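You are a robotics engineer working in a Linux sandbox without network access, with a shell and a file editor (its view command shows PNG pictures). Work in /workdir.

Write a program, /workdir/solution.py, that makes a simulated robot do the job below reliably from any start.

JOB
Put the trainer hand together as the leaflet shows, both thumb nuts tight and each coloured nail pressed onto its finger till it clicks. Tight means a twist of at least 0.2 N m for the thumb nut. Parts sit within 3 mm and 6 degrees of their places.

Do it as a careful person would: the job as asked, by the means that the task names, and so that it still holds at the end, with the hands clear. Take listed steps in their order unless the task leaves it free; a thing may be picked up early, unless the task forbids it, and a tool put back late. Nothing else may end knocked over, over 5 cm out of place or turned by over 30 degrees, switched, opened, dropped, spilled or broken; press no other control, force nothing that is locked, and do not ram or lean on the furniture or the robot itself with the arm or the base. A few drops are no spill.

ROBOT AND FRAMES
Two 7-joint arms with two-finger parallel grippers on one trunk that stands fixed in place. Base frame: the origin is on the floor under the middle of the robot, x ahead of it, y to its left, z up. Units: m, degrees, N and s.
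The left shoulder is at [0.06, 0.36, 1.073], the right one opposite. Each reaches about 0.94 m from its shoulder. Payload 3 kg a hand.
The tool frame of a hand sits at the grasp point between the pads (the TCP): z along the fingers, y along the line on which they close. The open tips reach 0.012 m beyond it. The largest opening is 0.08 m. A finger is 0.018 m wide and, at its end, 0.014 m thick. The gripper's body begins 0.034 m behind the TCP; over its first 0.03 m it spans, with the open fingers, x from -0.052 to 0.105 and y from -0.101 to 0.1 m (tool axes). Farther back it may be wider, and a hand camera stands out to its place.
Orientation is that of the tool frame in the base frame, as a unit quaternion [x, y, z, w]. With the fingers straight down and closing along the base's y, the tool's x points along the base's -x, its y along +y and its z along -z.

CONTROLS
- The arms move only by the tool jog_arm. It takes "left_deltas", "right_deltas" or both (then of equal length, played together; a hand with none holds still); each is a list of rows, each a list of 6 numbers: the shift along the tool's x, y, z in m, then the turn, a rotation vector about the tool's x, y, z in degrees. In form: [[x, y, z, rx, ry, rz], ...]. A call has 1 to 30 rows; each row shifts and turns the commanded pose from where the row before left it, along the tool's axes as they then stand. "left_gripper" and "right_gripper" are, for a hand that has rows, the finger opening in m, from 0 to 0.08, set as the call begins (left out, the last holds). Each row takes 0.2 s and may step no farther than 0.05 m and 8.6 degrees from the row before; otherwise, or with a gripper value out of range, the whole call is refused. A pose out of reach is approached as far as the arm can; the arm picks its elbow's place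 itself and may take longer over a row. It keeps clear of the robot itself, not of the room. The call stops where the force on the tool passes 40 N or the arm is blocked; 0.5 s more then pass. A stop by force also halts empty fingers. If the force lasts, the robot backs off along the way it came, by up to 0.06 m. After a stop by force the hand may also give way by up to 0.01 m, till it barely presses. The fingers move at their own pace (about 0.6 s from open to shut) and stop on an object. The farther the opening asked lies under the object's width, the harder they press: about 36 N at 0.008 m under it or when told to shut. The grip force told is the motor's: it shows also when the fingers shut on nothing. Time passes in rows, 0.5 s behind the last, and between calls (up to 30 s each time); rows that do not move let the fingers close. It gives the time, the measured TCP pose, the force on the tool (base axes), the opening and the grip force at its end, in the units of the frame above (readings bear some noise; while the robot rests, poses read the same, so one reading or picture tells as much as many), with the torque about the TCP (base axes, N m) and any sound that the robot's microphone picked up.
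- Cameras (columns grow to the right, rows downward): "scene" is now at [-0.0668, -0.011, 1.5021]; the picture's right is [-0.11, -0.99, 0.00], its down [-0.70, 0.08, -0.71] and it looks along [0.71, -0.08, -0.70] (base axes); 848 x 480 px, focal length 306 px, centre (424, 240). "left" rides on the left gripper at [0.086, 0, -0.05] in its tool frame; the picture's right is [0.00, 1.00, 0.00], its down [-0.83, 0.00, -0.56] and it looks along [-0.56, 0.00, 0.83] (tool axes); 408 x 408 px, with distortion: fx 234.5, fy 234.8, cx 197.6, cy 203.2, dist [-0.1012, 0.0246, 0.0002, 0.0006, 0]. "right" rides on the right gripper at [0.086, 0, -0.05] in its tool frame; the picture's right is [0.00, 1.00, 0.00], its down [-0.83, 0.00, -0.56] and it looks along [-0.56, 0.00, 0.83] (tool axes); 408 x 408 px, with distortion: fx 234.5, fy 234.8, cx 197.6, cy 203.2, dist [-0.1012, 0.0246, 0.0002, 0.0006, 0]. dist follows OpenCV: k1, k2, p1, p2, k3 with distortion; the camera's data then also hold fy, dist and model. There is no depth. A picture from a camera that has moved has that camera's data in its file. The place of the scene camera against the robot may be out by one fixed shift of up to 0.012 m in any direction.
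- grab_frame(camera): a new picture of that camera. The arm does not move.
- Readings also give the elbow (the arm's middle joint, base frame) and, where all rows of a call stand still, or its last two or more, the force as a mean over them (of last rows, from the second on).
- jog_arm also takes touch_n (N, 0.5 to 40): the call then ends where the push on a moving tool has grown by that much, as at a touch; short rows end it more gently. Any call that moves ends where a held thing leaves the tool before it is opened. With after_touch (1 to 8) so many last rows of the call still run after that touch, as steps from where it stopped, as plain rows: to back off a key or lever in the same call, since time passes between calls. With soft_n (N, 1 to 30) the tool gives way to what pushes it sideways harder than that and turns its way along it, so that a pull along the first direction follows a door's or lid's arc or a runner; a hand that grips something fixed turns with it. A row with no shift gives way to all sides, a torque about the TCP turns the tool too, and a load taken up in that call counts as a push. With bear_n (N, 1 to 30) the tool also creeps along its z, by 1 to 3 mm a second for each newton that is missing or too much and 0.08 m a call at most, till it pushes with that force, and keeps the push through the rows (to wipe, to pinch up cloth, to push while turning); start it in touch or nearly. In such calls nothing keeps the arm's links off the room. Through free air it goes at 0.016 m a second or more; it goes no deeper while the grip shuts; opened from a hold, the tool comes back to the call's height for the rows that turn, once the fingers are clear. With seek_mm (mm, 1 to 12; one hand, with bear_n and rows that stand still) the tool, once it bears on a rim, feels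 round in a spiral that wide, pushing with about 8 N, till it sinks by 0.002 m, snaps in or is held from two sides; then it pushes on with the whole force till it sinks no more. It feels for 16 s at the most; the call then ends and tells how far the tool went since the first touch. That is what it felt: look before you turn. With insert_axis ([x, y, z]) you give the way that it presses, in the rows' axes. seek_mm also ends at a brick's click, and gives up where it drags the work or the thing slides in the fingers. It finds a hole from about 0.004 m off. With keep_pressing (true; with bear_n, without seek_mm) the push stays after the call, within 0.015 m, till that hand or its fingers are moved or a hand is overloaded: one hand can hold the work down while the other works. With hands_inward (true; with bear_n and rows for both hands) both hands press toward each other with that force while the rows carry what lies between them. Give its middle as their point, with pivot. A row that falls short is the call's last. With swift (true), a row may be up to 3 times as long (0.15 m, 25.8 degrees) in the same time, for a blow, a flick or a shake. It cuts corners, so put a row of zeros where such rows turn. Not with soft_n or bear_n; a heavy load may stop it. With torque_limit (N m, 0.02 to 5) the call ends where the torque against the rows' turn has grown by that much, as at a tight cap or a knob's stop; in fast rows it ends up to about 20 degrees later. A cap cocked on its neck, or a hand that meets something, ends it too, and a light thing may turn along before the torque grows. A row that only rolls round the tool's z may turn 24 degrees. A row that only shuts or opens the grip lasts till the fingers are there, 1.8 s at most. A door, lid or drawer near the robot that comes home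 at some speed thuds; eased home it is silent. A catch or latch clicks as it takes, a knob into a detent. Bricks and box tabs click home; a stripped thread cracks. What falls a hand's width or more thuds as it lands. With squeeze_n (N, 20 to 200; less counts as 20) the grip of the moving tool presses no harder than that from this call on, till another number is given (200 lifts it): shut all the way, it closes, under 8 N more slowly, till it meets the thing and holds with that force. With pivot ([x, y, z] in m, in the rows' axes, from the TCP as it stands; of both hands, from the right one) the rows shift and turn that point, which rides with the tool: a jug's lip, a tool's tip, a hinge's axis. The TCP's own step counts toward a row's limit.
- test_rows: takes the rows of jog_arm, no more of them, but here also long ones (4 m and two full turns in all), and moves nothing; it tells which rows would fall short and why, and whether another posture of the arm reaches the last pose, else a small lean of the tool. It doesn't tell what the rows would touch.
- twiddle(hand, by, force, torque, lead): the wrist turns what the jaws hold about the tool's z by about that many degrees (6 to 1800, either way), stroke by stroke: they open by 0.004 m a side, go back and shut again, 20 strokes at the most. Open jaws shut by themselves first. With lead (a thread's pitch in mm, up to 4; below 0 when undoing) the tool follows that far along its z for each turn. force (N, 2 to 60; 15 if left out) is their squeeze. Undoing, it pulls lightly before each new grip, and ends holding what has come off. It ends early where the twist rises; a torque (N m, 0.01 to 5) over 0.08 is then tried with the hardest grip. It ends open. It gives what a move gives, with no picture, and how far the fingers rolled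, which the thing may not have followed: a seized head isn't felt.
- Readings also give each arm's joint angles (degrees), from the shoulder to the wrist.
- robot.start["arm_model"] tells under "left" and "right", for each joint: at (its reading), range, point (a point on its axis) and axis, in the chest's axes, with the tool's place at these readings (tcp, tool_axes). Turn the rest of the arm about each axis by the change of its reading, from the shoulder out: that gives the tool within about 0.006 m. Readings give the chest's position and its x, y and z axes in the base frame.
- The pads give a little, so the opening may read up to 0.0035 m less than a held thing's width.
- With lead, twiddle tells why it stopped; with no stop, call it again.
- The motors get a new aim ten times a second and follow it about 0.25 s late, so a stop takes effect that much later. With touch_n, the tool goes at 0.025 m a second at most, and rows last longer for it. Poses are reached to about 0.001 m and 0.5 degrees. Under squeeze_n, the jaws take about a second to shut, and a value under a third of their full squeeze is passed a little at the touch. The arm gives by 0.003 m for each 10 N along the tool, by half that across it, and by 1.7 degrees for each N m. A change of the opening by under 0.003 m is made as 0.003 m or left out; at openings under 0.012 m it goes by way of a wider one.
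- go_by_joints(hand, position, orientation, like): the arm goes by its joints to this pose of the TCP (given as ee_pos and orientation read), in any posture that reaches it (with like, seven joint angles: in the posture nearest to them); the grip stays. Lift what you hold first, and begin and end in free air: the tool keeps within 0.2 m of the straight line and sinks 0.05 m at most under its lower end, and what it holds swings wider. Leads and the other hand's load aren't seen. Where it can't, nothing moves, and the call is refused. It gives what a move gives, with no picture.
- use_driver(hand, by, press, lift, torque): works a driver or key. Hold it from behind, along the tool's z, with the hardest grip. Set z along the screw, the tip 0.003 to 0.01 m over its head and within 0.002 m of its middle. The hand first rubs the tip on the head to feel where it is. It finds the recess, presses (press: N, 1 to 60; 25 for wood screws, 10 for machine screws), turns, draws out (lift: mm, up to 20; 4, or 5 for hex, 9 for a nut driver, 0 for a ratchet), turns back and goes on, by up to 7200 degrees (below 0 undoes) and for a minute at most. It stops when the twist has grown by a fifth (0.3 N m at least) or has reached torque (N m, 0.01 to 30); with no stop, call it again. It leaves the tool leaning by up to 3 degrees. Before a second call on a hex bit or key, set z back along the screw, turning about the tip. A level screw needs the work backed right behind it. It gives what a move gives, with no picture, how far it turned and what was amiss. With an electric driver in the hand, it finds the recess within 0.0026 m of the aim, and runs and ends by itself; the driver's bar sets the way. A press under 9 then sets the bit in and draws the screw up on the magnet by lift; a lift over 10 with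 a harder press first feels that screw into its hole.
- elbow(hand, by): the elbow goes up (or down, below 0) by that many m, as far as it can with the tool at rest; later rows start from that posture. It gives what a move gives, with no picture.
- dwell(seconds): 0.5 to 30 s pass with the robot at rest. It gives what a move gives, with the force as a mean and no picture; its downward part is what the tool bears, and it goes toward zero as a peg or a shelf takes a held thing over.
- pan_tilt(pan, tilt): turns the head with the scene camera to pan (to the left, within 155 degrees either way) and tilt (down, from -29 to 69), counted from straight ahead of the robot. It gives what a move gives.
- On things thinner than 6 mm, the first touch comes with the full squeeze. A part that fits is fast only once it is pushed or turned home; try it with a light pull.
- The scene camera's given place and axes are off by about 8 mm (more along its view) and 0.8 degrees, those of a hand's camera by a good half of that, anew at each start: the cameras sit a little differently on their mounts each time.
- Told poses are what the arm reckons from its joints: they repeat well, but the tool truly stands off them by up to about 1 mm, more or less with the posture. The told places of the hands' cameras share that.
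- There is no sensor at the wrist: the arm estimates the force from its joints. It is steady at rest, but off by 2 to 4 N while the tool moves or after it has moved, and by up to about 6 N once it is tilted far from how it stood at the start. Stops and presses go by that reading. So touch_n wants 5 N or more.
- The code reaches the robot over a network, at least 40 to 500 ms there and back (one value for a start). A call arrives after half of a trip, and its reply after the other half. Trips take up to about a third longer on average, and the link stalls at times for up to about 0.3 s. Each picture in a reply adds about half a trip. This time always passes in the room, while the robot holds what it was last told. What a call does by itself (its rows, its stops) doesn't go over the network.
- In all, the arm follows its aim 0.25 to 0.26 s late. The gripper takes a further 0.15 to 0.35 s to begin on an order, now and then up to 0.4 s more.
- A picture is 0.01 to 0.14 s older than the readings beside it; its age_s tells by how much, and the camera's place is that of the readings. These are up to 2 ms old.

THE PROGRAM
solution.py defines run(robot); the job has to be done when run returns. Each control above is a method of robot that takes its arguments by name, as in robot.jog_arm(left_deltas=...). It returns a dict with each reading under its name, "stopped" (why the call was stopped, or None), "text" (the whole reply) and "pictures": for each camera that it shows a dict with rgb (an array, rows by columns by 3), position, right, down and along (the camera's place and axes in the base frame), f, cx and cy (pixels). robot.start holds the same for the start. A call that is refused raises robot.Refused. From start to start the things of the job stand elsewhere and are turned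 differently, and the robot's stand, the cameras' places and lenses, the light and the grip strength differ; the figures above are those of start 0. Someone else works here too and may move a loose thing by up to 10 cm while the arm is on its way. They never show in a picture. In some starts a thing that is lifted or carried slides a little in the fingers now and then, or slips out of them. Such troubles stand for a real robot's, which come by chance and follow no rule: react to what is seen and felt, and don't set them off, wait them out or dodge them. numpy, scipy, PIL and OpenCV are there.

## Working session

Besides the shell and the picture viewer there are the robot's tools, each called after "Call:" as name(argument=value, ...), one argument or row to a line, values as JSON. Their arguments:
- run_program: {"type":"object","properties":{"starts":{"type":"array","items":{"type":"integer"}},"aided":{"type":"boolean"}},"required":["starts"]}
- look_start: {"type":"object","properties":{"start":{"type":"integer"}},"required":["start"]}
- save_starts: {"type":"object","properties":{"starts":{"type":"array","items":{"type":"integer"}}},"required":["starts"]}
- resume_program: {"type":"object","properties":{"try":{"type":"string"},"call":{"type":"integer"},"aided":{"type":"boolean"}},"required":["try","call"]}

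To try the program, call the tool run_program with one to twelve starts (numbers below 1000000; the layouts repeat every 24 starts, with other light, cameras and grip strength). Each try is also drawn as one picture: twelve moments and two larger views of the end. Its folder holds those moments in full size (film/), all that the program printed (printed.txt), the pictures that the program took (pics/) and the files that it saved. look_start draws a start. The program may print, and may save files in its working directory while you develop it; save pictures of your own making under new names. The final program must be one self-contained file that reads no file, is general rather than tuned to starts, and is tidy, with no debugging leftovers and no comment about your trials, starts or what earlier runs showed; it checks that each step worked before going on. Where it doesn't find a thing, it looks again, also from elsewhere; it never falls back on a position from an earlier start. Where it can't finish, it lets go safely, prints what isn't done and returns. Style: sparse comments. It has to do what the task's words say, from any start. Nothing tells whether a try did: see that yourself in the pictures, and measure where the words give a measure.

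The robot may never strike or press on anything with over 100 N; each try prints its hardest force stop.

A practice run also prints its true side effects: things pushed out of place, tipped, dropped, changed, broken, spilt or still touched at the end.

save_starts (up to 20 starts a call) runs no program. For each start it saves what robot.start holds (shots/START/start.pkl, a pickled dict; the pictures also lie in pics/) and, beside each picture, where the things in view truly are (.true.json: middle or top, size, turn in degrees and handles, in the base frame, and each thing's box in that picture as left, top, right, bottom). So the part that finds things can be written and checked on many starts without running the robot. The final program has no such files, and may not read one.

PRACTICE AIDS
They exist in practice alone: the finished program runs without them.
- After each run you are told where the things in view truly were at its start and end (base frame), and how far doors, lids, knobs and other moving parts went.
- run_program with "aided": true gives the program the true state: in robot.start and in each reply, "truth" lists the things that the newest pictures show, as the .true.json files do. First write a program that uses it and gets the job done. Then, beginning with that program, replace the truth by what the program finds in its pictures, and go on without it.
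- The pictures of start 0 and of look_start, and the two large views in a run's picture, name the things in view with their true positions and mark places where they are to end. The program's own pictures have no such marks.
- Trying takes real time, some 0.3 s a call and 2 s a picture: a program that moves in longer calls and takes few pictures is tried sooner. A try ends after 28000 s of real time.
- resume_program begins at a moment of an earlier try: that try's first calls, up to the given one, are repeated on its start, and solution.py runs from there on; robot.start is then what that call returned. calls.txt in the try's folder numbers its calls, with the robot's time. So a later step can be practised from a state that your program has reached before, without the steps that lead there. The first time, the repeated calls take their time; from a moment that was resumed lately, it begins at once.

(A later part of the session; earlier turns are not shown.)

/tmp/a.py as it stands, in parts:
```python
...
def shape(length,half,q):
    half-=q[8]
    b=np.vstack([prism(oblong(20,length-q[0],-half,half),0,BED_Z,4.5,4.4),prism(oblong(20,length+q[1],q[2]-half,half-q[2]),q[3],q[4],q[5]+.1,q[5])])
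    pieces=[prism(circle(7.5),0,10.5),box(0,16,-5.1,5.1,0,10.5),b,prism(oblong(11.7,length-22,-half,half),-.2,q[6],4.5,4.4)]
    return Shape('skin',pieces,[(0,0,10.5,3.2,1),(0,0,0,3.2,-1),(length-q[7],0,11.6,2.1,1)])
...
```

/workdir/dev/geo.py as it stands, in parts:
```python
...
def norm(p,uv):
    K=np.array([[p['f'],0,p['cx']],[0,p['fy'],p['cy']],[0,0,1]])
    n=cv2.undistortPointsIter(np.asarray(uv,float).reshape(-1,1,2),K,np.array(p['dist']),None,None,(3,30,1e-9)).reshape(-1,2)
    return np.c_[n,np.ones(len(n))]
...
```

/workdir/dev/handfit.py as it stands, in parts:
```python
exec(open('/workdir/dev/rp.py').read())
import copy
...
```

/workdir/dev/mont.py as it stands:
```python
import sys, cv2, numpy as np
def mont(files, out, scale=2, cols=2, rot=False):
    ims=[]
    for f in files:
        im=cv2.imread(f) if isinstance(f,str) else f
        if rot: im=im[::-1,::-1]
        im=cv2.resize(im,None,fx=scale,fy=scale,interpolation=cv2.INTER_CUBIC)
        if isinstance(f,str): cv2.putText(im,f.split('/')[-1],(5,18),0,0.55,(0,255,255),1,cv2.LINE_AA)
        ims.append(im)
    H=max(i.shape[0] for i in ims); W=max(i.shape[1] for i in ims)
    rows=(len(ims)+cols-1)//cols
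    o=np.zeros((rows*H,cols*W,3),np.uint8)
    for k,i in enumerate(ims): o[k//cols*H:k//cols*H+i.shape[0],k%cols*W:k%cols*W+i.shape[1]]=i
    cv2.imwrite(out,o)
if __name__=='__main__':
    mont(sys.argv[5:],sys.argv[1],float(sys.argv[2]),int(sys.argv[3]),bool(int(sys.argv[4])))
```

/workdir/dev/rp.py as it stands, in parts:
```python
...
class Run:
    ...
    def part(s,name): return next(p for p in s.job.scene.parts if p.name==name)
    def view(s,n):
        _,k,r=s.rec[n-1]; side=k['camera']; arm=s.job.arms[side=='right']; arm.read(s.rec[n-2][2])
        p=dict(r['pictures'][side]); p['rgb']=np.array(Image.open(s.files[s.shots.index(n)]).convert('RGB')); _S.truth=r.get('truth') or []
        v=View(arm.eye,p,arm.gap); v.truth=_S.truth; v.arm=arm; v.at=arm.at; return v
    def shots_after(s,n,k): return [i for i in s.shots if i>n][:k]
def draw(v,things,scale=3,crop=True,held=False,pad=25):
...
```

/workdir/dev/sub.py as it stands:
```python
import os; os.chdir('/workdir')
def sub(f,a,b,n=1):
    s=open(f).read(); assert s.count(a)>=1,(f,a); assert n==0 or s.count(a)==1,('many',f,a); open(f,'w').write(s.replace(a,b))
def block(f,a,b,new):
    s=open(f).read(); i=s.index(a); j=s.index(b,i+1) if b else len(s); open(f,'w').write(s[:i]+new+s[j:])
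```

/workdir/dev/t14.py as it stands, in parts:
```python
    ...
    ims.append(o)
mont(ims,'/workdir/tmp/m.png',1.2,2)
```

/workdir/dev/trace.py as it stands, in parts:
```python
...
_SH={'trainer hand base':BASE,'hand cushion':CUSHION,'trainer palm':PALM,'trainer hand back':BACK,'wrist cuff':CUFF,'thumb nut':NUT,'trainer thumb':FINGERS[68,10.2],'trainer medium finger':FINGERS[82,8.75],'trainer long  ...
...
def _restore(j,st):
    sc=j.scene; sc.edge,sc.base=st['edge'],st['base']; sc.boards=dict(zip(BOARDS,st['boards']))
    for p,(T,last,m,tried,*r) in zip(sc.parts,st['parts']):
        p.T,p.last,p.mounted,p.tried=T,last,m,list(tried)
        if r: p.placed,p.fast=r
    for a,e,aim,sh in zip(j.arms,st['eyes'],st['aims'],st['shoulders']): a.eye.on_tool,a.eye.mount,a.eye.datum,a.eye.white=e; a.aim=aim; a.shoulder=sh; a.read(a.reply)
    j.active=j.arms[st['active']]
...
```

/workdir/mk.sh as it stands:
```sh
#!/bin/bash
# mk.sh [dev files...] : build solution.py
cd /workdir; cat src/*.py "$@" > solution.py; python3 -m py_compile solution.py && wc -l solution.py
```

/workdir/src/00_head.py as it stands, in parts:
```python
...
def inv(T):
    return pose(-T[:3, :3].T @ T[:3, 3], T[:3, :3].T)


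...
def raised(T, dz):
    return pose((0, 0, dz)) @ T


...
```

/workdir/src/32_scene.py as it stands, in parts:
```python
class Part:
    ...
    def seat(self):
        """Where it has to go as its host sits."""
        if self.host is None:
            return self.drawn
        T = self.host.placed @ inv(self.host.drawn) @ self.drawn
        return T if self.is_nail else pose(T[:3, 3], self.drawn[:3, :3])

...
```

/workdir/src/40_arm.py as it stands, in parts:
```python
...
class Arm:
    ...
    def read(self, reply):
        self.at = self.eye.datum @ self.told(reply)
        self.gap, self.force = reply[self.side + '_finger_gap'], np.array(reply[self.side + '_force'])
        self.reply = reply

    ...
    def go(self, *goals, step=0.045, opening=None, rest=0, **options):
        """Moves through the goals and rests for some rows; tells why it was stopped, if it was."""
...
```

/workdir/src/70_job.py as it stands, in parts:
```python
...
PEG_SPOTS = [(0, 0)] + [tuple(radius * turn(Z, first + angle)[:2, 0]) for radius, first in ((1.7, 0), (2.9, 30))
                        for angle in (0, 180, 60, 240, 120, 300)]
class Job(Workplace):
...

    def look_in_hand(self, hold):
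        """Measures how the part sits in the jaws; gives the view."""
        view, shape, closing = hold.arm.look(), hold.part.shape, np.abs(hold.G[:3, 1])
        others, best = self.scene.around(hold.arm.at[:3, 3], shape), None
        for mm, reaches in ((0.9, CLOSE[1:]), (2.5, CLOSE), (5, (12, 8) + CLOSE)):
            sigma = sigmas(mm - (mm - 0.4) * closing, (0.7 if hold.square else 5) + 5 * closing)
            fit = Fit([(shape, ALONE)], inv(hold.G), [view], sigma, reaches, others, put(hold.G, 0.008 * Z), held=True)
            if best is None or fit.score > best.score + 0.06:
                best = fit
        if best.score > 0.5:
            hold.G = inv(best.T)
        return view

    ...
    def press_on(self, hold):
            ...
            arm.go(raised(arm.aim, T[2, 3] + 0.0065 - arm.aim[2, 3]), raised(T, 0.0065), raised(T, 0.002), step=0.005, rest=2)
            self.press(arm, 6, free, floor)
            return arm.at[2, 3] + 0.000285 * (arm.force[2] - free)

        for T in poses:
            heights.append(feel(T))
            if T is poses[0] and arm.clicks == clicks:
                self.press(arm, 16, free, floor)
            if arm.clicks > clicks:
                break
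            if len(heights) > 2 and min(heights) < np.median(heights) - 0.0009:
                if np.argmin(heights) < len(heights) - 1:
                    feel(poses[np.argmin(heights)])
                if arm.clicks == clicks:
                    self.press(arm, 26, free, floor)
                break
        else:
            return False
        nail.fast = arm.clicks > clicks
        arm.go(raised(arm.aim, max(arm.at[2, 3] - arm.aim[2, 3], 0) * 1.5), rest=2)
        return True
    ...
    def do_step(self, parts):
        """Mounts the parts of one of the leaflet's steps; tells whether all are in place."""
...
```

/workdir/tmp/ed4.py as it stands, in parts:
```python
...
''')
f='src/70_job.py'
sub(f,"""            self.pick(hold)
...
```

```bash
cd /workdir && cat src/20_vision.py | sed -n '/^class View/,$p'; cat dev/rp.py | head -60
```

```text
class View:
    def __init__(self, eye, picture, gap):
        self.eye, self.gap, self.raw = eye, gap, picture['rgb']
        self.told = camera_pose(picture)
        self.focal = np.array([picture['f'], picture.get('fy', picture['f'])])
        self.middle = np.array([picture['cx'], picture['cy']])
        self.dist = np.array(picture.get('dist', np.zeros(5)), float)
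        self.size = np.array(self.raw.shape[1::-1])
        self.refresh()

    def refresh(self):
        self.rgb = self.raw.astype(np.float32) / self.eye.white
        self.maps = {}
        hidden = np.zeros(self.raw.shape[:2], np.uint8)
        body = box(-25, 22, -100, 100, -50, -35) * MM
        to_camera = inv(self.eye.on_tool @ self.eye.mount)
        for piece in jaws(self.gap) + [body]:
            cv2.fillPoly(hidden, [self.polygon(put(to_camera, piece))], 1)
        hidden = cv2.dilate(hidden, np.ones((5, 5), np.uint8))
        hidden[:3], hidden[-3:], hidden[:, :3], hidden[:, -3:] = 1, 1, 1, 1
        self.open = 1 - hidden.astype(np.float32)

    @property
    def camera(self):
        return self.eye.datum @ self.told @ self.eye.mount

    def pixels(self, P):
        p = P[..., :2] / np.maximum(P[..., 2:], 1e-3)
        x, y = p[..., 0], p[..., 1]
        k1, k2, p1, p2, k3 = self.dist
        r = np.minimum(x * x + y * y, 3.0)
        bent = np.stack([x * k + 2 * p1 * x * y + p2 * (r + 2 * x * x),
                         y * k + p1 * (r + 2 * y * y) + 2 * p2 * x * y], -1)
        return np.clip(bent * self.focal + self.middle, -5000, 5000)

    def project(self, points):
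        return self.pixels(put(inv(self.camera), points))

    def polygon(self, P, scale=1):
        ring = P[hull(P)]
        t = np.linspace(0, 1, 6, endpoint=False)[:, None]
        dense = ring[:, None] * (1 - t) + np.roll(ring, -1, 0)[:, None] * t
        return np.round(self.pixels(dense.reshape(-1, 3)) * scale).astype(np.int32)

    def on_plane(self, uv, z):
        K = np.array([[self.focal[0], 0, self.middle[0]], [0, self.focal[1], self.middle[1]], [0, 0, 1]])
        n = cv2.undistortPoints(np.asarray(uv, float).reshape(-1, 1, 2), K, self.dist).reshape(-1, 2)
        C = self.camera
        rays = np.c_[n, np.ones(len(n))] @ C[:3, :3].T
        return C[:3, 3] + rays * ((z - C[2, 3]) / np.minimum(rays[:, 2], -1e-3))[:, None]

    def shows(self, colour):
        if colour not in self.maps:
            self.maps[colour] = likeness(cv2.GaussianBlur(self.rgb, (0, 0), 0.8), colour).astype(np.float32)
        return self.maps[colour]

    def plan(self, image, xs, ys, z):
        """The image as it falls on a level plane, and where that is in sight."""
        grid = np.stack(np.meshgrid(xs, ys, [z], indexing='ij'), -1)[:, :, 0]
        return sample(image, self.project(grid)), self.sees(grid)

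    def sees(self, points):
        P = put(inv(self.camera), points)
        return (sample(self.open, self.pixels(P)) > 0.9) & (P[..., 2] > 0.02)

    def cover(self, things):
        mask = np.zeros(self.raw.shape[:2], np.uint8)
        for solids, T in things:
            M = inv(self.camera) @ T
            for solid in solids:
                P = put(M, solid.corners)
                if P[:, 2].min() > 0.02:
                    cv2.fillPoly(mask, [self.polygon(P, 8)], 1, shift=3)
        return mask


def hull(P):
    flat = (P[:, :2] / np.maximum(P[:, 2:], 1e-3)).astype(np.float32)
    return cv2.convexHull(flat, returnPoints=False)[:, 0]


def outline(view, shape, M, spacing=2.5):
    """Points of the shape on its silhouette and hole rims, with the direction along the edge."""
    polygons, found = [], []
    for solid in shape.pieces:
        piece = solid.corners
        P = put(M, piece)
        if P[:, 2].min() < 0.004:
            continue
        order = hull(P)
        ring = piece[order]
        flat = P[order, :2] / P[order, 2:] * view.focal
        edge = np.roll(flat, -1, 0) - flat
        length = np.maximum(np.linalg.norm(edge, axis=1), 1e-9)
        start = np.r_[0, np.cumsum(length)]
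        s = np.arange(0.5, start[-1], max(spacing, start[-1] / 400))
        i = np.searchsorted(start, s) - 1
        t = ((s - start[i]) / length[i])[:, None]
        along = np.roll(ring, -1, 0) - ring
        normal = np.c_[edge[:, 1], -edge[:, 0]] / length[:, None]
        polygons.append((normal, (normal * flat).sum(1)))
        found.append((ring[i] + t * along[i], along[i], flat[i] + t * edge[i] + 1.2 * normal[i]))
    points, tangents, rims = [np.zeros((0, 3))], [np.zeros((0, 3))], [np.zeros(0, bool)]
    for k, (p, along, outside) in enumerate(found):
        free = np.ones(len(p), bool)
        for j, (normal, offset) in enumerate(polygons):
            if j != k:
                free &= (outside @ normal.T - offset).max(1) > 0
        points.append(p[free])
        tangents.append(along[free])
        rims.append(np.zeros(free.sum(), bool))
    lens = inv(M)[:3, 3]
    for centre, radius, facing in shape.holes:
        if facing * unit(lens - centre)[2] > 0.35 and put(M, centre)[2] > 0.02:
            ring = np.c_[circle(1, n=20), np.zeros(20)]
            points.append(centre + radius * ring)
            tangents.append(facing * np.cross(Z, ring))
            rims.append(np.ones(20, bool))
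    return np.vstack(points), np.vstack(tangents), np.concatenate(rims)


def masked(P, rim, colour, others):
    """Which points (camera frame) lie behind other things, or before things of the same colour."""
    hidden = np.zeros(len(P), bool)
    depth = np.linalg.norm(P, axis=1)
    rays = P / depth[:, None]
    for shape, M in others:
        lens = inv(M)[:3, 3]
        for solid in shape.solids:
            centre = put(M, solid.centre)
            near = np.flatnonzero(~hidden & (centre @ centre - (rays @ centre) ** 2 < (solid.radius + 0.002) ** 2))
            if len(near):
                alike = shape.colour == colour and solid in shape.pieces
                enter, leave = solid.pierce(lens, rays[near] @ M[:3, :3], 1.2 * MM * alike)
                behind = enter < depth[near] - (5 if alike else 2) * MM
                hidden[near] = (enter < leave) & (leave > 0) & (behind | (alike & ~rim[near]))
    return hidden


def edges(view, shape, M, reach, others):
    """Looks across the predicted outline for the real edge; M takes the shape into the camera frame."""
    points, tangents, rim = outline(view, shape, M)
    P = put(M, points)
    if not len(P):
        return None
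    keep = (sample(view.open, view.pixels(P)) > 0.9) & (P[:, 2] > 0.02)
    keep[keep] = ~masked(P[keep], rim[keep], shape.colour, others)
    if not keep.any():
        return None
    points, tangents, rim, P = (a[keep] for a in (points, tangents, rim, P))
    uv, per_mm = view.pixels(P), view.focal[0] * MM / P[:, 2]
    tangents = tangents / np.maximum(np.linalg.norm(tangents, axis=1), 1e-12)[:, None]
    along = view.pixels(P + 1e-5 * tangents @ M[:3, :3].T) - uv
    normal = np.c_[along[:, 1], -along[:, 0]] / np.maximum(np.linalg.norm(along, axis=1), 1e-12)[:, None]
    span = np.clip(reach * per_mm, 2, 30)[:, None]
    s = np.arange(-np.ceil(span.max()) - 4, np.ceil(span.max()) + 4.01, 0.5)
    line = uv[:, None] + s[:, None] * normal[:, None]
    rgb = sample(view.rgb, line)
    like = ndimage.uniform_filter1d(sample(view.shows(shape.colour), line), 3, 1)
    inner, outer = np.roll(like, 5, 1), np.roll(like, -5, 1)
    light = ndimage.uniform_filter1d(rgb.mean(2), 9, 1) + 15
    slope = -ndimage.gaussian_filter1d(tint(rgb, shape.colour), 1.6, 1, order=1)
    weight = inner * (1 - outer)
    if rim.any():
        slope[rim] = ndimage.gaussian_filter1d(tint(rgb[rim], shape.colour) + rgb[rim].mean(2) / 2, 1.4, 1, order=1) * -1
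        weight[rim] = inner[rim] * (np.abs(s) <= np.maximum(2.5 * per_mm[rim, None], 2))
    peak = (slope >= np.roll(slope, 1, 1)) & (slope > np.roll(slope, -1, 1)) & (np.abs(s) <= span)
    peak &= (weight > 0.3) & (slope > np.where(rim, 0.03, 0.008)[:, None] * light)
    peak &= sample(view.open, line) > 0.9
    merit = peak * np.sqrt(np.abs(slope)) * weight / (1 + (s / (0.8 * span)) ** 2)
    k = np.clip(merit.argmax(1), 1, len(s) - 2)
    i = np.arange(len(k))
    a, b, c = slope[i, k - 1], slope[i, k], slope[i, k + 1]
    shift = s[k] + 0.25 * np.clip((a - c) / np.minimum(a - 2 * b + c, -1e-9), -1, 1)
    hit = merit[i, k] > 0
    return dict(count=len(hit), points=points[hit], normal=normal[hit], rim=rim[hit], span=span[hit, 0],
                grain=np.maximum(0.8, 0.4 * per_mm[hit]), target=(uv + shift[:, None] * normal)[hit])


def misfit(view, M, seen):
    """Edge distances in pixels, and their derivatives by the shape's pose and by the camera's."""
    p, n = seen['points'], seen['normal']
    P = put(M, p)
    uv = view.pixels(P + 1e-6 * np.eye(4, 3)[:, None])
    g = ((uv[:3] - uv[3]) * n).sum(2).T / 1e-6
    local = g @ M[:3, :3]
    return ((uv[3] - seen['target']) * n).sum(1), np.c_[local, np.cross(p, local)], -np.c_[g, np.cross(P, g)]


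class Fit:
    """The pose T of a rigid set of shapes, refined on the edges in some views.

    sigma ties it to the pose given, about the pivot. A held set is fitted in the tool frame; with mounts, the cameras are fitted too.
    score is the share of the outline in sight that was found, count the number of its points, holes the rims found.
    """

    def __init__(self, members, T, views, sigma, reaches, others=(), pivot=None, held=False, mounts=False):
        self.shape, prior = members[0][0], T
        C = pose(self.shape.centre if pivot is None else pivot)
        eyes = list({id(v.eye): v.eye for v in views}.values()) if mounts else []
        slack = np.zeros((len(views), 6))
        loose = sigmas(0.35, 0.07) * (1 if len(views) > 1 and not held else 0.01)
        ties = 1 / np.concatenate([sigma] + [loose] * len(views) + [sigmas(7, 0.8)] * len(eyes)) ** 2

        def lens(k):
            eye = views[k].eye
            return inv(eye.on_tool @ eye.mount if held else views[k].camera @ exp(slack[k]))

        for reach in reaches:
            seen = []
            for k, view in enumerate(views):
                L = lens(k)
                around = [(s, (inv(view.camera) if held else L) @ P) for s, P in others]
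                for i, (shape, offset) in enumerate(members):
                    rest = [(s, L @ T @ P) for j, (s, P) in enumerate(members) if j != i]
                    found = edges(view, shape, L @ T @ offset, reach, around + rest)
                    if found:
                        found['points'] = put(offset, found['points'])
                        seen.append((k, found))
            for width in (1.2, 0.7, 0.5):
                state = np.concatenate([log(inv(prior @ C) @ T @ C), slack.ravel()] + [log(e.mount) for e in eyes])
                H, g = np.diag(ties), ties * state
                for k, found in seen:
                    r, by_pose, by_camera = misfit(views[k], lens(k) @ T, found)
                    by_pose[:, 3:] -= np.cross(C[:3, 3], by_pose[:, :3])
                    blocks = [0, 1 + k] + ([1 + len(views) + eyes.index(views[k].eye)] if mounts else [])
                    J = np.hstack([by_pose] + [by_camera] * (len(blocks) - 1) + [r[:, None]])
                    w = np.where(found['rim'], 1.2, 0.6) / (found['grain'] * (1 + (r / (width * found['span'])) ** 2)) ** 2
                    bleed = J.T @ (w * ~found['rim'])
                    N = J.T @ (J * w[:, None]) - np.outer(bleed, bleed) / (w @ ~found['rim'] + 1 / 0.3 ** 2)
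                    index = (6 * np.array(blocks)[:, None] + np.arange(6)).ravel()
                    H[np.ix_(index, index)] += N[:-1, :-1]
                    g[index] += N[:-1, -1]
                d = -np.linalg.solve(H, g).reshape(-1, 6)
                T = T @ C @ exp(d[0]) @ inv(C)
                slack += d[1:1 + len(views)]
                for eye, change in zip(eyes, d[1 + len(views):]):
                    eye.mount = eye.mount @ exp(change)
        self.T, self.count = T, sum(found['count'] for _, found in seen)
        close = [np.exp(-0.5 * (misfit(views[k], lens(k) @ T, found)[0] / found['grain']) ** 2) for k, found in seen]
        self.score = sum(c.sum() for c in close) / max(self.count, 30)
        self.holes = sum(c[found['rim']].sum() for c, (_, found) in zip(close, seen)) / 20 / len(views)
# helpers to load a traced run
import pickle, glob, sys, time, json, os
src=''.join(open(f).read() for f in sorted(glob.glob('/workdir/src/*.py')))
exec(compile(src,'src','exec'))
_t=open('/workdir/dev/trace.py').read()
exec(_t[:_t.index('class _S:')]); exec(_t[_t.index('def _v(x'):_t.index('class _Spy')]); exec(_t[_t.index('def _restore'):_t.index('_run=run')])
class _S: truth=[]
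sys.path.insert(0,'/workdir/dev')
from mont import mont
from PIL import Image
np.set_printoptions(suppress=True,linewidth=200)
def true_pose(t):
    extra=-90 if ('finger' in t['name'] or t['name']=='trainer thumb' or 'nail' in t['name']) else 0
    return pose(t['centre'])@turn(Z,t['yaw']+extra)@flat(*_ORIG[t['name']])
class Run:
    def __init__(s,name):
        s.dir=glob.glob(f'/workdir/runs/{name}')[0]; d=pickle.load(open(s.dir+'/rec.pkl','rb')); s.rec=d['rec']; s.states=d['states']; s.start=d['start']; s.job=Job(s)
        s.shots=[i+1 for i,(n,k,r) in enumerate(s.rec) if n=='grab_frame']
        s.files=[f for f in sorted(glob.glob(s.dir+'/pics/*.png'),key=lambda f:int(os.path.basename(f).split('_')[0])) if not os.path.basename(f).startswith('000')]
        s.files=s.files[len(s.files)-len(s.shots):]
    def state(s,n):
        st=[x for x in s.states if x[2]<=n][-1]; _restore(s.job,st[3]); return st
    def part(s,name): return next(p for p in s.job.scene.parts if p.name==name)
    def view(s,n):
        _,k,r=s.rec[n-1]; side=k['camera']; arm=s.job.arms[side=='right']; arm.read(s.rec[n-2][2])
        p=dict(r['pictures'][side]); p['rgb']=np.array(Image.open(s.files[s.shots.index(n)]).convert('RGB')); _S.truth=r.get('truth') or []
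        v=View(arm.eye,p,arm.gap); v.truth=_S.truth; v.arm=arm; v.at=arm.at; return v
    def shots_after(s,n,k): return [i for i in s.shots if i>n][:k]
def draw(v,things,scale=3,crop=True,held=False,pad=25):
    im=cv2.resize(np.clip(v.rgb,0,255).astype(np.uint8)[...,::-1].copy(),None,fx=scale,fy=scale,interpolation=cv2.INTER_CUBIC); allp=[]
    for shape,T,*col in things:
        M=inv(v.eye.on_tool@v.eye.mount if held else v.camera)@T
        p,_,rim=outline(v,shape,M,1.5)
        if not len(p): continue
        uv=v.pixels(put(M,p)); allp.append(uv)
        for q in uv: cv2.circle(im,tuple(np.round(((q+.5)*scale-.5)*8).astype(int).tolist()),5,col[0] if col else (0,255,0),-1,cv2.LINE_AA,3)
    if crop and allp:
        a=np.vstack(allp); lo=np.clip(a.min(0)-pad,0,400).astype(int)*scale; hi=np.clip(a.max(0)+pad,8,408).astype(int)*scale
        im=im[lo[1]:max(hi[1],lo[1]+9),lo[0]:max(hi[0],lo[0]+9)]
    return im
def seat_errors(truth):
    b=[t for t in truth if t['name']=='trainer hand base']
    if not b: return {}
    B=true_pose(b[0]); out={}
    for p in Scene().parts:
        for t in truth:
            if _SH.get(t['name']) is p.shape:
                c=put(inv(B@p.seat),t['centre'])+np.array(_ORIG[t['name']])*MM
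                if np.linalg.norm(c[:2])<.012 and abs(c[2])<.012:
                    dy=wrap(heading((inv(B@p.seat)@true_pose(t))[:3,0])); dy=0 if p.shape is NUT else wrap(2*dy)/2 if p.shape is CUFF else dy
                    out[p.name]=(c/MM,dy,t['tilt'])
    return out
```

```bash
cd /workdir && cat > dev/t17.py <<'E'
exec(open('/workdir/dev/rp.py').read())
R=Run(sys.argv[1]); ims=[]
for st in [s for s in R.states if s[0]=='look_in_hand' and 'nail' in s[1]]:
    _restore(R.job,st[3]); n=R.shots_after(st[2],1)[0]; v=R.view(n); p=R.part(st[1]); G=st[4]
    t=[t for t in v.truth if _SH.get(t['name']) is p.shape]
    things=[(p.shape,inv(G),(0,255,0))]
    im=draw(v,things,7,True,True,12)[::-1,::-1].copy(); im=cv2.resize(im,(400,int(400*im.shape[0]/im.shape[1])))[:400]
    cv2.putText(im,f'{n} {p.name}',(3,15),0,.5,(0,255,255),1); ims.append(im)
mont(ims[:9],'/workdir/tmp/m.png',1,3)
E
python3 dev/t17.py 024_start2
```

```text
(no output)
```

View /workdir/tmp/m.png

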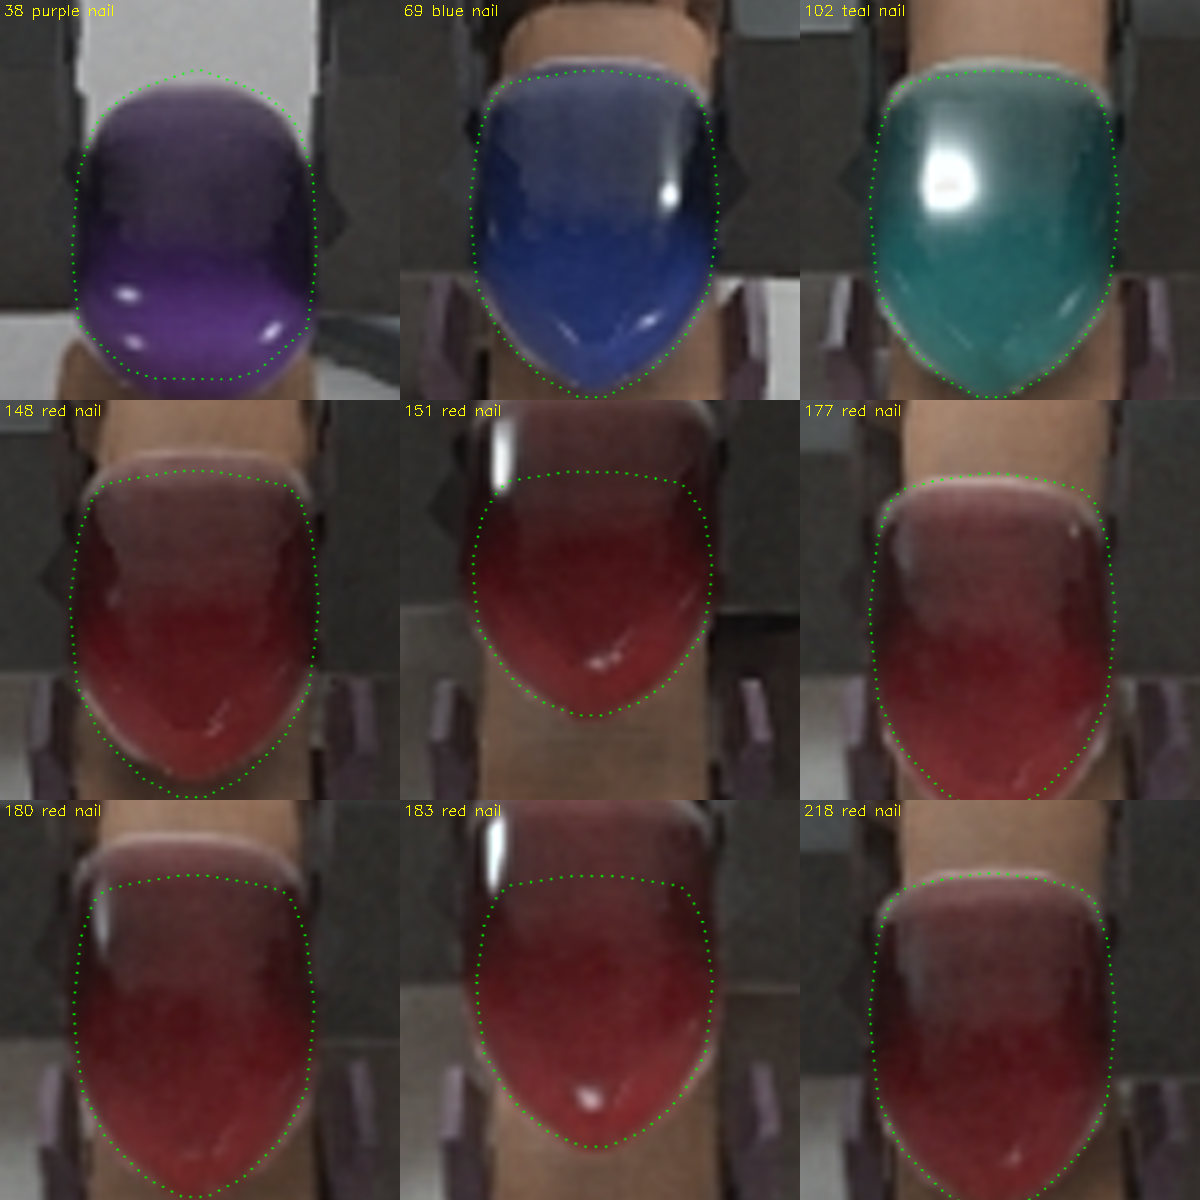

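```bash
cd /workdir && grep -h "look_in_hand" runs/02[0-3]_*/trace.txt | python3 -c "
import sys,re,numpy as np
n=0
for l in sys.stdin:
    m=re.search(r'moved\((.*?)\)\((.*?)\)',l)
    if not m: continue
    n+=1
    a=np.array(m[1].split(','),float); b=np.array(m[2].split(','),float)
    if np.linalg.norm(a)>1.8 or np.linalg.norm(b)>5: print(l.strip()[:170])
print(n)"; grep -h "slipped\|left the tool" runs/02[0-3]_*/trace.txt | cut -c1-200
```

```text
91   197    look_in_hand score0.86 n210 moved(1.1,-0.8,1.2)(-0.2,-0.3,0.4) err(1.1,-0.8,0.3) yaw0.4 tilt 0/0
193   388    look_in_hand score0.59 n56 moved(-1.2,-0.1,4.4)(0.2,3.6,0.0) err(1.0,0.9,1.1) yaw-0.1 tilt 4/8
196   391    look_in_hand score0.57 n56 moved(-1.0,-0.0,1.5)(0.1,1.7,0.0) err(1.4,-0.5,1.5) yaw-0.1 tilt 6/12
288   556    look_in_hand score0.78 n75 moved(-0.5,-0.3,-1.9)(-0.3,-0.3,-0.0) err(0.1,1.3,0.0) yaw0.0 tilt 1/0
367   934    look_in_hand score0.61 n47 moved(-1.0,-1.5,-0.1)(-13.4,-2.2,-0.5) err(1.3,-0.2,-0.0) yaw0.0 tilt 175/179
186   322    look_in_hand score0.67 n63 moved(-2.2,0.0,0.2)(0.2,0.8,0.3) err(-1.3,-0.0,0.3) yaw-0.1 tilt 7/11
282   478    look_in_hand score0.75 n175 moved(-0.9,0.2,-3.0)(-0.0,-3.6,0.0) err(-0.1,-0.1,0.0) yaw0.4 tilt 12/12
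144   233    look_in_hand score0.61 n55 moved(-0.9,0.0,4.4)(-0.1,3.8,-0.1) err(0.8,0.9,1.3) yaw0.1 tilt 1/4
147   236    look_in_hand score0.57 n57 moved(-2.0,0.0,-1.2)(-0.0,0.4,0.1) err(-1.0,2.6,0.3) yaw0.4 tilt 8/13
203   366    look_in_hand score0.64 n49 moved(-1.9,0.0,3.1)(0.0,3.6,-0.2) err(1.8,0.1,1.6) yaw0.3 tilt 5/9
274   491    look_in_hand score0.60 n57 moved(-0.6,0.0,2.7)(-0.1,2.1,-0.1) err(0.6,0.5,0.6) yaw-0.5 tilt 6/9
76   167    look_in_hand score0.70 n279 moved(-0.0,0.9,-1.6)(0.8,0.2,-0.1) err(0.4,-0.1,-1.3) yaw0.1 tilt 1/0
228   413    look_in_hand score0.58 n54 moved(-2.0,-0.0,2.0)(-0.0,1.5,0.3) err(-0.6,-0.7,0.7) yaw-0.5 tilt 6/8
72   159   look_in_hand score0.81/0.86/0.88 n87 moved(-2.4,0.1,0.1)(0.1,-0.7,0.2) err(1.2,1.6,0.9) yaw-105.8 tilt 90/90
98   165   look_in_hand score0.79/0.86/0.87 n51 moved(-3.3,0.3,0.7)(0.2,1.2,-0.2) err(2.7,-2.5,-0.9) yaw-0.1 tilt 2/4
57   125  look_in_hand score0.84/0.83/0.83 n298 moved(1.4,0.4,0.2)(11.0,-1.4,1.3) err(-0.1,-0.3,-0.5) yaw-0.1 tilt 13/13
97
 323   850    ~ jog_arm {} row 6 (left hand): the held thing left the tool HEARD thud F (0,1,2) z113.5 gap0.0 []
 323   850   place !! Trouble the part slipped out of the grip
 323   850  bring !! Trouble the part slipped out of the grip
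 220   378    ~ jog_arm {} row 3 (right hand): the held thing left the tool  F (-2,-1,0) z92.7 gap0.0 []
 220   378   place !! Trouble the part slipped out of the grip
 220   378  bring !! Trouble the part slipped out of the grip
```

```bash
cd /workdir && python3 - <<'E'
import sys; sys.path.insert(0,'dev')
from sub import *
sub('src/70_job.py',"fit.score > best.score + 0.06:","fit.score > best.score + 0.04 + 7 / max(best.count, 30):")
sub('src/70_job.py',"""            if arm.clicks > clicks:
                break
            if len(heights) > 2""","""            if arm.clicks > clicks:
                break
            if heights[-1] < floor + 0.001:
                return False
            if len(heights) > 2""")
E
cat > dev/x3.py <<'E'
_po=Job.press_on; _press=Job.press; _seen=set()
def _po2(j,h):
    k=j.scene.steps[6].index(h.part); first=k not in _seen; _seen.add(k)
    if not first: return _po(j,h)
    Job.press=lambda j,a,f,fr,fl:_press(j,a,min(f,6),fr,fl); del PEG_SPOTS[3:]
    try: r=_po(j,h)
    finally: Job.press=_press; PEG_SPOTS[:]=_ALL
    if not r:
        T=j.scene.base@h.part.seat@h.G; h.arm.go(raised(T,.0065),raised(T,.003),step=.003,rest=2); _press(j,h.arm,4,h.arm.force[2],T[2,3]-.004)
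    return True
_ALL=list(PEG_SPOTS); Job.press_on=_po2
def _asm(j): j.do_step(j.scene.steps[6][1:4])
Job.assemble=_asm
E
./mk.sh dev/trace.py dev/_state.py dev/x3.py
```

```text
2152 solution.py
```

Call:
resume_program(
  try="020_start2",
  call=399,
  aided=true,
)

```text
start 2: the program ran to its end; ended at 1280 s after 178 calls; force stops 0; side effects: none; picture: runs/025_start2/film.png
truly, at the start (base frame, m): trainer hand base middle [0.768, -0.022, 0.777], turned -92.0 degrees; hand cushion middle [0.827, 0.192, 0.76], turned -93.0 degrees; trainer palm middle [0.83, 0.281, 0.766], turned -93.0 degrees; trainer hand back middle [0.835, 0.382, 0.76], turned -93.0 degrees; wrist cuff middle [0.659, 0.373, 0.755], turned 127.0 degrees; trainer thumb middle [0.81, -0.36, 0.762], turned -90.0 degrees; trainer medium finger middle [0.777, -0.152, 0.749], turned 178.0 degrees; trainer long finger middle [0.811, -0.26, 0.763], turned -90.0 degrees; trainer medium finger middle [0.638, -0.36, 0.748], turned -5.0 degrees; trainer short finger middle [0.809, -0.31, 0.762], turned -90.0 degrees; thumb nut middle [0.717, 0.267, 0.755], turned 34.0 degrees; thumb nut middle [0.713, 0.205, 0.755], turned 0.0 degrees; purple trainer nail middle [0.701, -0.31, 0.763], turned -90.0 degrees; red trainer nail middle [0.701, -0.41, 0.763], turned -90.0 degrees; teal trainer nail middle [0.701, -0.21, 0.763], turned -90.0 degrees; yellow trainer nail middle [0.701, -0.26, 0.763], turned -90.0 degrees
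truly, at the end (base frame, m): trainer hand base middle [0.675, 0.025, 0.777], turned -91.0 degrees; hand cushion middle [0.725, 0.011, 0.759], turned -91.0 degrees; trainer palm middle [0.724, 0.017, 0.775], turned -91.0 degrees; trainer hand back middle [0.725, 0.017, 0.791], turned -91.0 degrees; wrist cuff middle [0.763, 0.012, 0.791], turned 89.0 degrees; trainer thumb middle [0.697, 0.084, 0.781], turned -152.0 degrees; trainer medium finger middle [0.637, -0.002, 0.781], turned -84.0 degrees; trainer long finger middle [0.631, 0.03, 0.781], turned -99.0 degrees; trainer medium finger middle [0.641, 0.06, 0.781], turned -113.0 degrees; trainer short finger middle [0.647, -0.03, 0.781], turned -70.0 degrees; thumb nut middle [0.707, 0.012, 0.803], turned 15.0 degrees; thumb nut middle [0.763, 0.011, 0.808], turned -49.0 degrees; purple trainer nail middle [0.701, -0.31, 0.763], turned -90.0 degrees; red trainer nail middle [0.608, 0.074, 0.788], turned -113.0 degrees; teal trainer nail middle [0.588, 0.036, 0.788], turned -97.0 degrees; yellow trainer nail middle [0.701, -0.26, 0.763], turned -90.0 degrees
truly, parts that move: pink mailer right front ear turns from 90 (shut) to 0 (open) degrees: -0 at the start, -0 to -0 on the way, -0 at the end; pink mailer front wall turns from 90 (shut) to 0 (open) degrees: 0 at the start, 0 to 0 on the way, 0 at the end; pink mailer left front ear turns from 90 (shut) to 0 (open) degrees: -0 at the start, -0 to -0 on the way, -0 at the end; nail bar stool seat turns from 0 (shut) to 360 (open) degrees: 0 at the start, 0 to 0 on the way, 0 at the end
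Not done: purple nail, yellow nail
sim 1280 s, cpu 9 s, calls 175
```

```bash
cd /workdir && grep -v "grasp\|track_base" runs/025_start2/trace.txt | cut -c1-150 | head -80
```

```text
   0     0 mount blue nail
   5  1022  inspect blue nail True score0.94 n116 area314  at(701,-360,763) gap0.32
   9  1027    inspect little finger True score0.84 n220 area858 err(-0.0,0.0,-0.7) yaw-0.3 tilt 1/0 seat(0.3,-0.6,1.1)
   9  1027   pick blue nail r G(2,0,12) lean2/0 open12 room10.7 c1.2
  15  1038   place lift0.0 lean0 play3 c4.4
  18  1044    look_in_hand score0.55/0.56/0.64 n29 moved(0.0,0.2,-0.1)(-0.0,1.2,0.1) err(-0.2,-0.5,-0.1) yaw-0.3 tilt 1/2
  24  1053     press to6 at(0.4,-0.3,1.5) F5.8 h3.2
  24  1053     press to6 at(0.4,-0.3,1.5) F5.8 h3.2
  29  1061     press to6 at(0.8,-0.4,1.4) F6.8 h3.4
  32  1066     press to6 at(-2.1,-0.4,3.7) F5.4 h5.3
  32  1066    press_on False fast=False off(-2.1,-0.4,3.7) F(-0,-2,6) | hover base 0.71 n303 miss(-0.6,-0.5)
  35  1072    press to4 at(-0.2,-0.3,3.8) F5.0 h5.3
  41  1078  inspect blue nail True score0.93 n116 area255 err(-0.4,-0.4,-0.0) yaw-0.1 tilt 2/0 seat(0.9,1.5,2.4)
  48  1090    ~ jog_arm {} None HEARD snap F (-8,-3,18) z64.2 gap0.0 []
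  48  1090   press to32 at(619.5,-39.6,6.9) F17.4 h11.8
  49  1091  press_home True
  53  1095  inspect blue nail True score0.92 n115 area255 err(-0.2,-0.2,-0.0) yaw-0.6 tilt 3/0 seat(1.1,0.4,2.7)
  53  1095 mount teal nail
  57  1099  inspect teal nail True score0.95 n116 area348 err(0.1,-0.2,-0.3) yaw0.2 tilt 2/0 at(701,-210,763) gap0.36
  61  1106    inspect middle finger True score0.72 n340 area1358 err(-0.2,-0.1,-1.0) yaw-0.1 tilt 2/0 seat(0.9,-1.2,2.1)
  61  1106   pick teal nail r G(2,0,13) lean2/0 open12 room11.7 c2.0
  67  1115   place lift0.0 lean0 play6 c2.6
  70  1120    look_in_hand score0.58/0.57/0.60 n30 moved(-0.0,0.1,-0.1)(0.0,1.2,0.0) err(0.9,-0.1,-1.0) yaw0.1 tilt 1/2
  76  1130     press to6 at(-0.8,0.3,1.1) F5.4 h2.6
  76  1130     press to6 at(-0.8,0.3,1.1) F5.4 h2.6
  80  1136     press to6 at(0.3,-0.4,0.9) F5.5 h2.4
  83  1142     press to6 at(-2.5,0.2,3.0) F5.6 h4.6
  83  1142    press_on False fast=False off(-2.5,0.2,3.0) F(-1,-0,6) | hover base 0.64 n347 miss(0.8,-0.1)
  87  1148    press to4 at(-0.7,0.2,0.8) F4.7 h2.1
  93  1155  inspect teal nail True score0.94 n120 area295 err(-0.1,-0.8,0.5) yaw-0.5 tilt 1/0 seat(0.5,1.9,1.5)
 101  1168    ~ jog_arm {} None HEARD snap F (-3,-2,18) z64.2 gap0.0 []
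 101  1168   press to32 at(588.5,36.1,6.4) F17.5 h11.4
 102  1170  press_home True
 106  1174  inspect teal nail True score0.95 n118 area298 err(-0.5,-0.5,0.0) yaw-0.5 tilt 1/0 seat(0.5,0.5,1.6)
 106  1174 mount red nail
 110  1180  inspect red nail True score0.94 n116 area324 err(-0.0,-0.2,-0.2) yaw-0.2 tilt 2/0 at(701,-410,763) gap0.32
 114  1186    inspect index finger True score0.87 n286 area1150 err(-0.1,0.1,-0.8) yaw0.3 tilt 2/0 seat(0.7,-0.8,2.0)
 114  1186   pick red nail r G(2,0,13) lean2/0 open12 room12.1 c1.9
 120  1196   place lift0.0 lean0 play6 c2.6
 123  1202    look_in_hand score0.55/0.54/0.56 n29 moved(0.8,0.0,-1.2)(-0.0,-5.6,0.0) err(-1.2,1.1,-0.3) yaw0.2 tilt 6/2
 126  1205    look_in_hand score0.45/0.44/0.54 n30 moved(0.0,-0.0,0.0)(0.0,0.0,0.0) err(-0.9,1.1,-0.4) yaw0.3 tilt 0/4
 131  1214     press to6 at(-0.2,-1.1,2.0) F5.8 h3.6
 131  1214     press to6 at(-0.2,-1.1,2.0) F5.8 h3.6
 135  1220     press to6 at(1.7,-0.4,0.7) F6.5 h2.5
 138  1226     press to6 at(-1.4,-0.3,2.0) F5.7 h3.6
 142  1232     press to6 at(1.5,-0.2,0.6) F5.7 h2.2
 142  1232     press to6 at(1.5,-0.2,0.6) F5.7 h2.2
 143  1234    press_on True fast=False off(1.6,-0.5,1.2) F(-1,-0,3) | hover base 0.73 n281 miss(-1.1,0.5)
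 149  1240  inspect red nail True score0.92 n121 area293 err(-0.8,0.3,0.1) yaw0.3 tilt 2/0 seat(0.2,1.6,2.3)
 156  1257    ~ jog_arm {} None HEARD snap F (-8,3,14) z63.1 gap0.0 []
 156  1257   press to32 at(607.4,74.1,6.9) F14.6 h11.1
 157  1258  press_home True
 161  1262  inspect red nail True score0.87 n117 area275 err(-0.9,0.1,0.3) yaw0.3 tilt 1/0 seat(0.3,0.8,1.3)
 165  1265  inspect blue nail True score0.89 n121 area223  seat(1.0,0.4,1.5)
 169  1269  inspect teal nail True score0.93 n119 area277 err(-0.5,0.4,0.0) yaw0.1 tilt 2/0 seat(0.3,0.6,2.1)
 173  1274  inspect red nail True score0.87 n118 area273 err(-1.0,0.2,0.5) yaw0.5 tilt 2/0 seat(0.3,1.0,1.7)
```

```bash
cd /workdir && python3 - <<'E'
import sys; sys.path.insert(0,'dev')
from sub import *
sub('src/70_job.py',"(0.7 if hold.square else 5) + 5 * closing)","(0.7 if hold.square else 5) + (1 if hold.part.is_nail else 5) * closing)")
E
./mk.sh dev/trace.py; cat > dev/sum.py <<'E'
# one block per run: oddities of the trace and true final errors
import sys,glob,re
for d in sorted(glob.glob(f'/workdir/runs/{sys.argv[1]}_start*'),key=lambda d:int(d.split('start')[1])):
    n=int(d.split('start')[1]); L=open(d+'/trace.txt').read().split('\n')
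    print('==',n,'layout',n%24,'|',' | '.join(open(d+'/printed.txt').read().strip().split('\n')[-2:]))
    out=[]
    for l in L:
        if re.search(r'(pick|place|hand_over|put_down|review|nudge) !!|bring !! Lost|inspect .* False|thread False|press_on False|fast=False|press_home|tighten False|REFUSED|Traceback|Error|thud|crack|pop|nudge |put_down at|hand_over \w|blocked|40 N|track_base False|calibrate False|missing \[.+\]',l): out.append(re.sub(r'\s+',' ',l.strip())[:int(sys.argv[2]) if len(sys.argv)>2 else 90])
    print('\n'.join('   '+o for o in out))
E
```

```text
2134 solution.py
```

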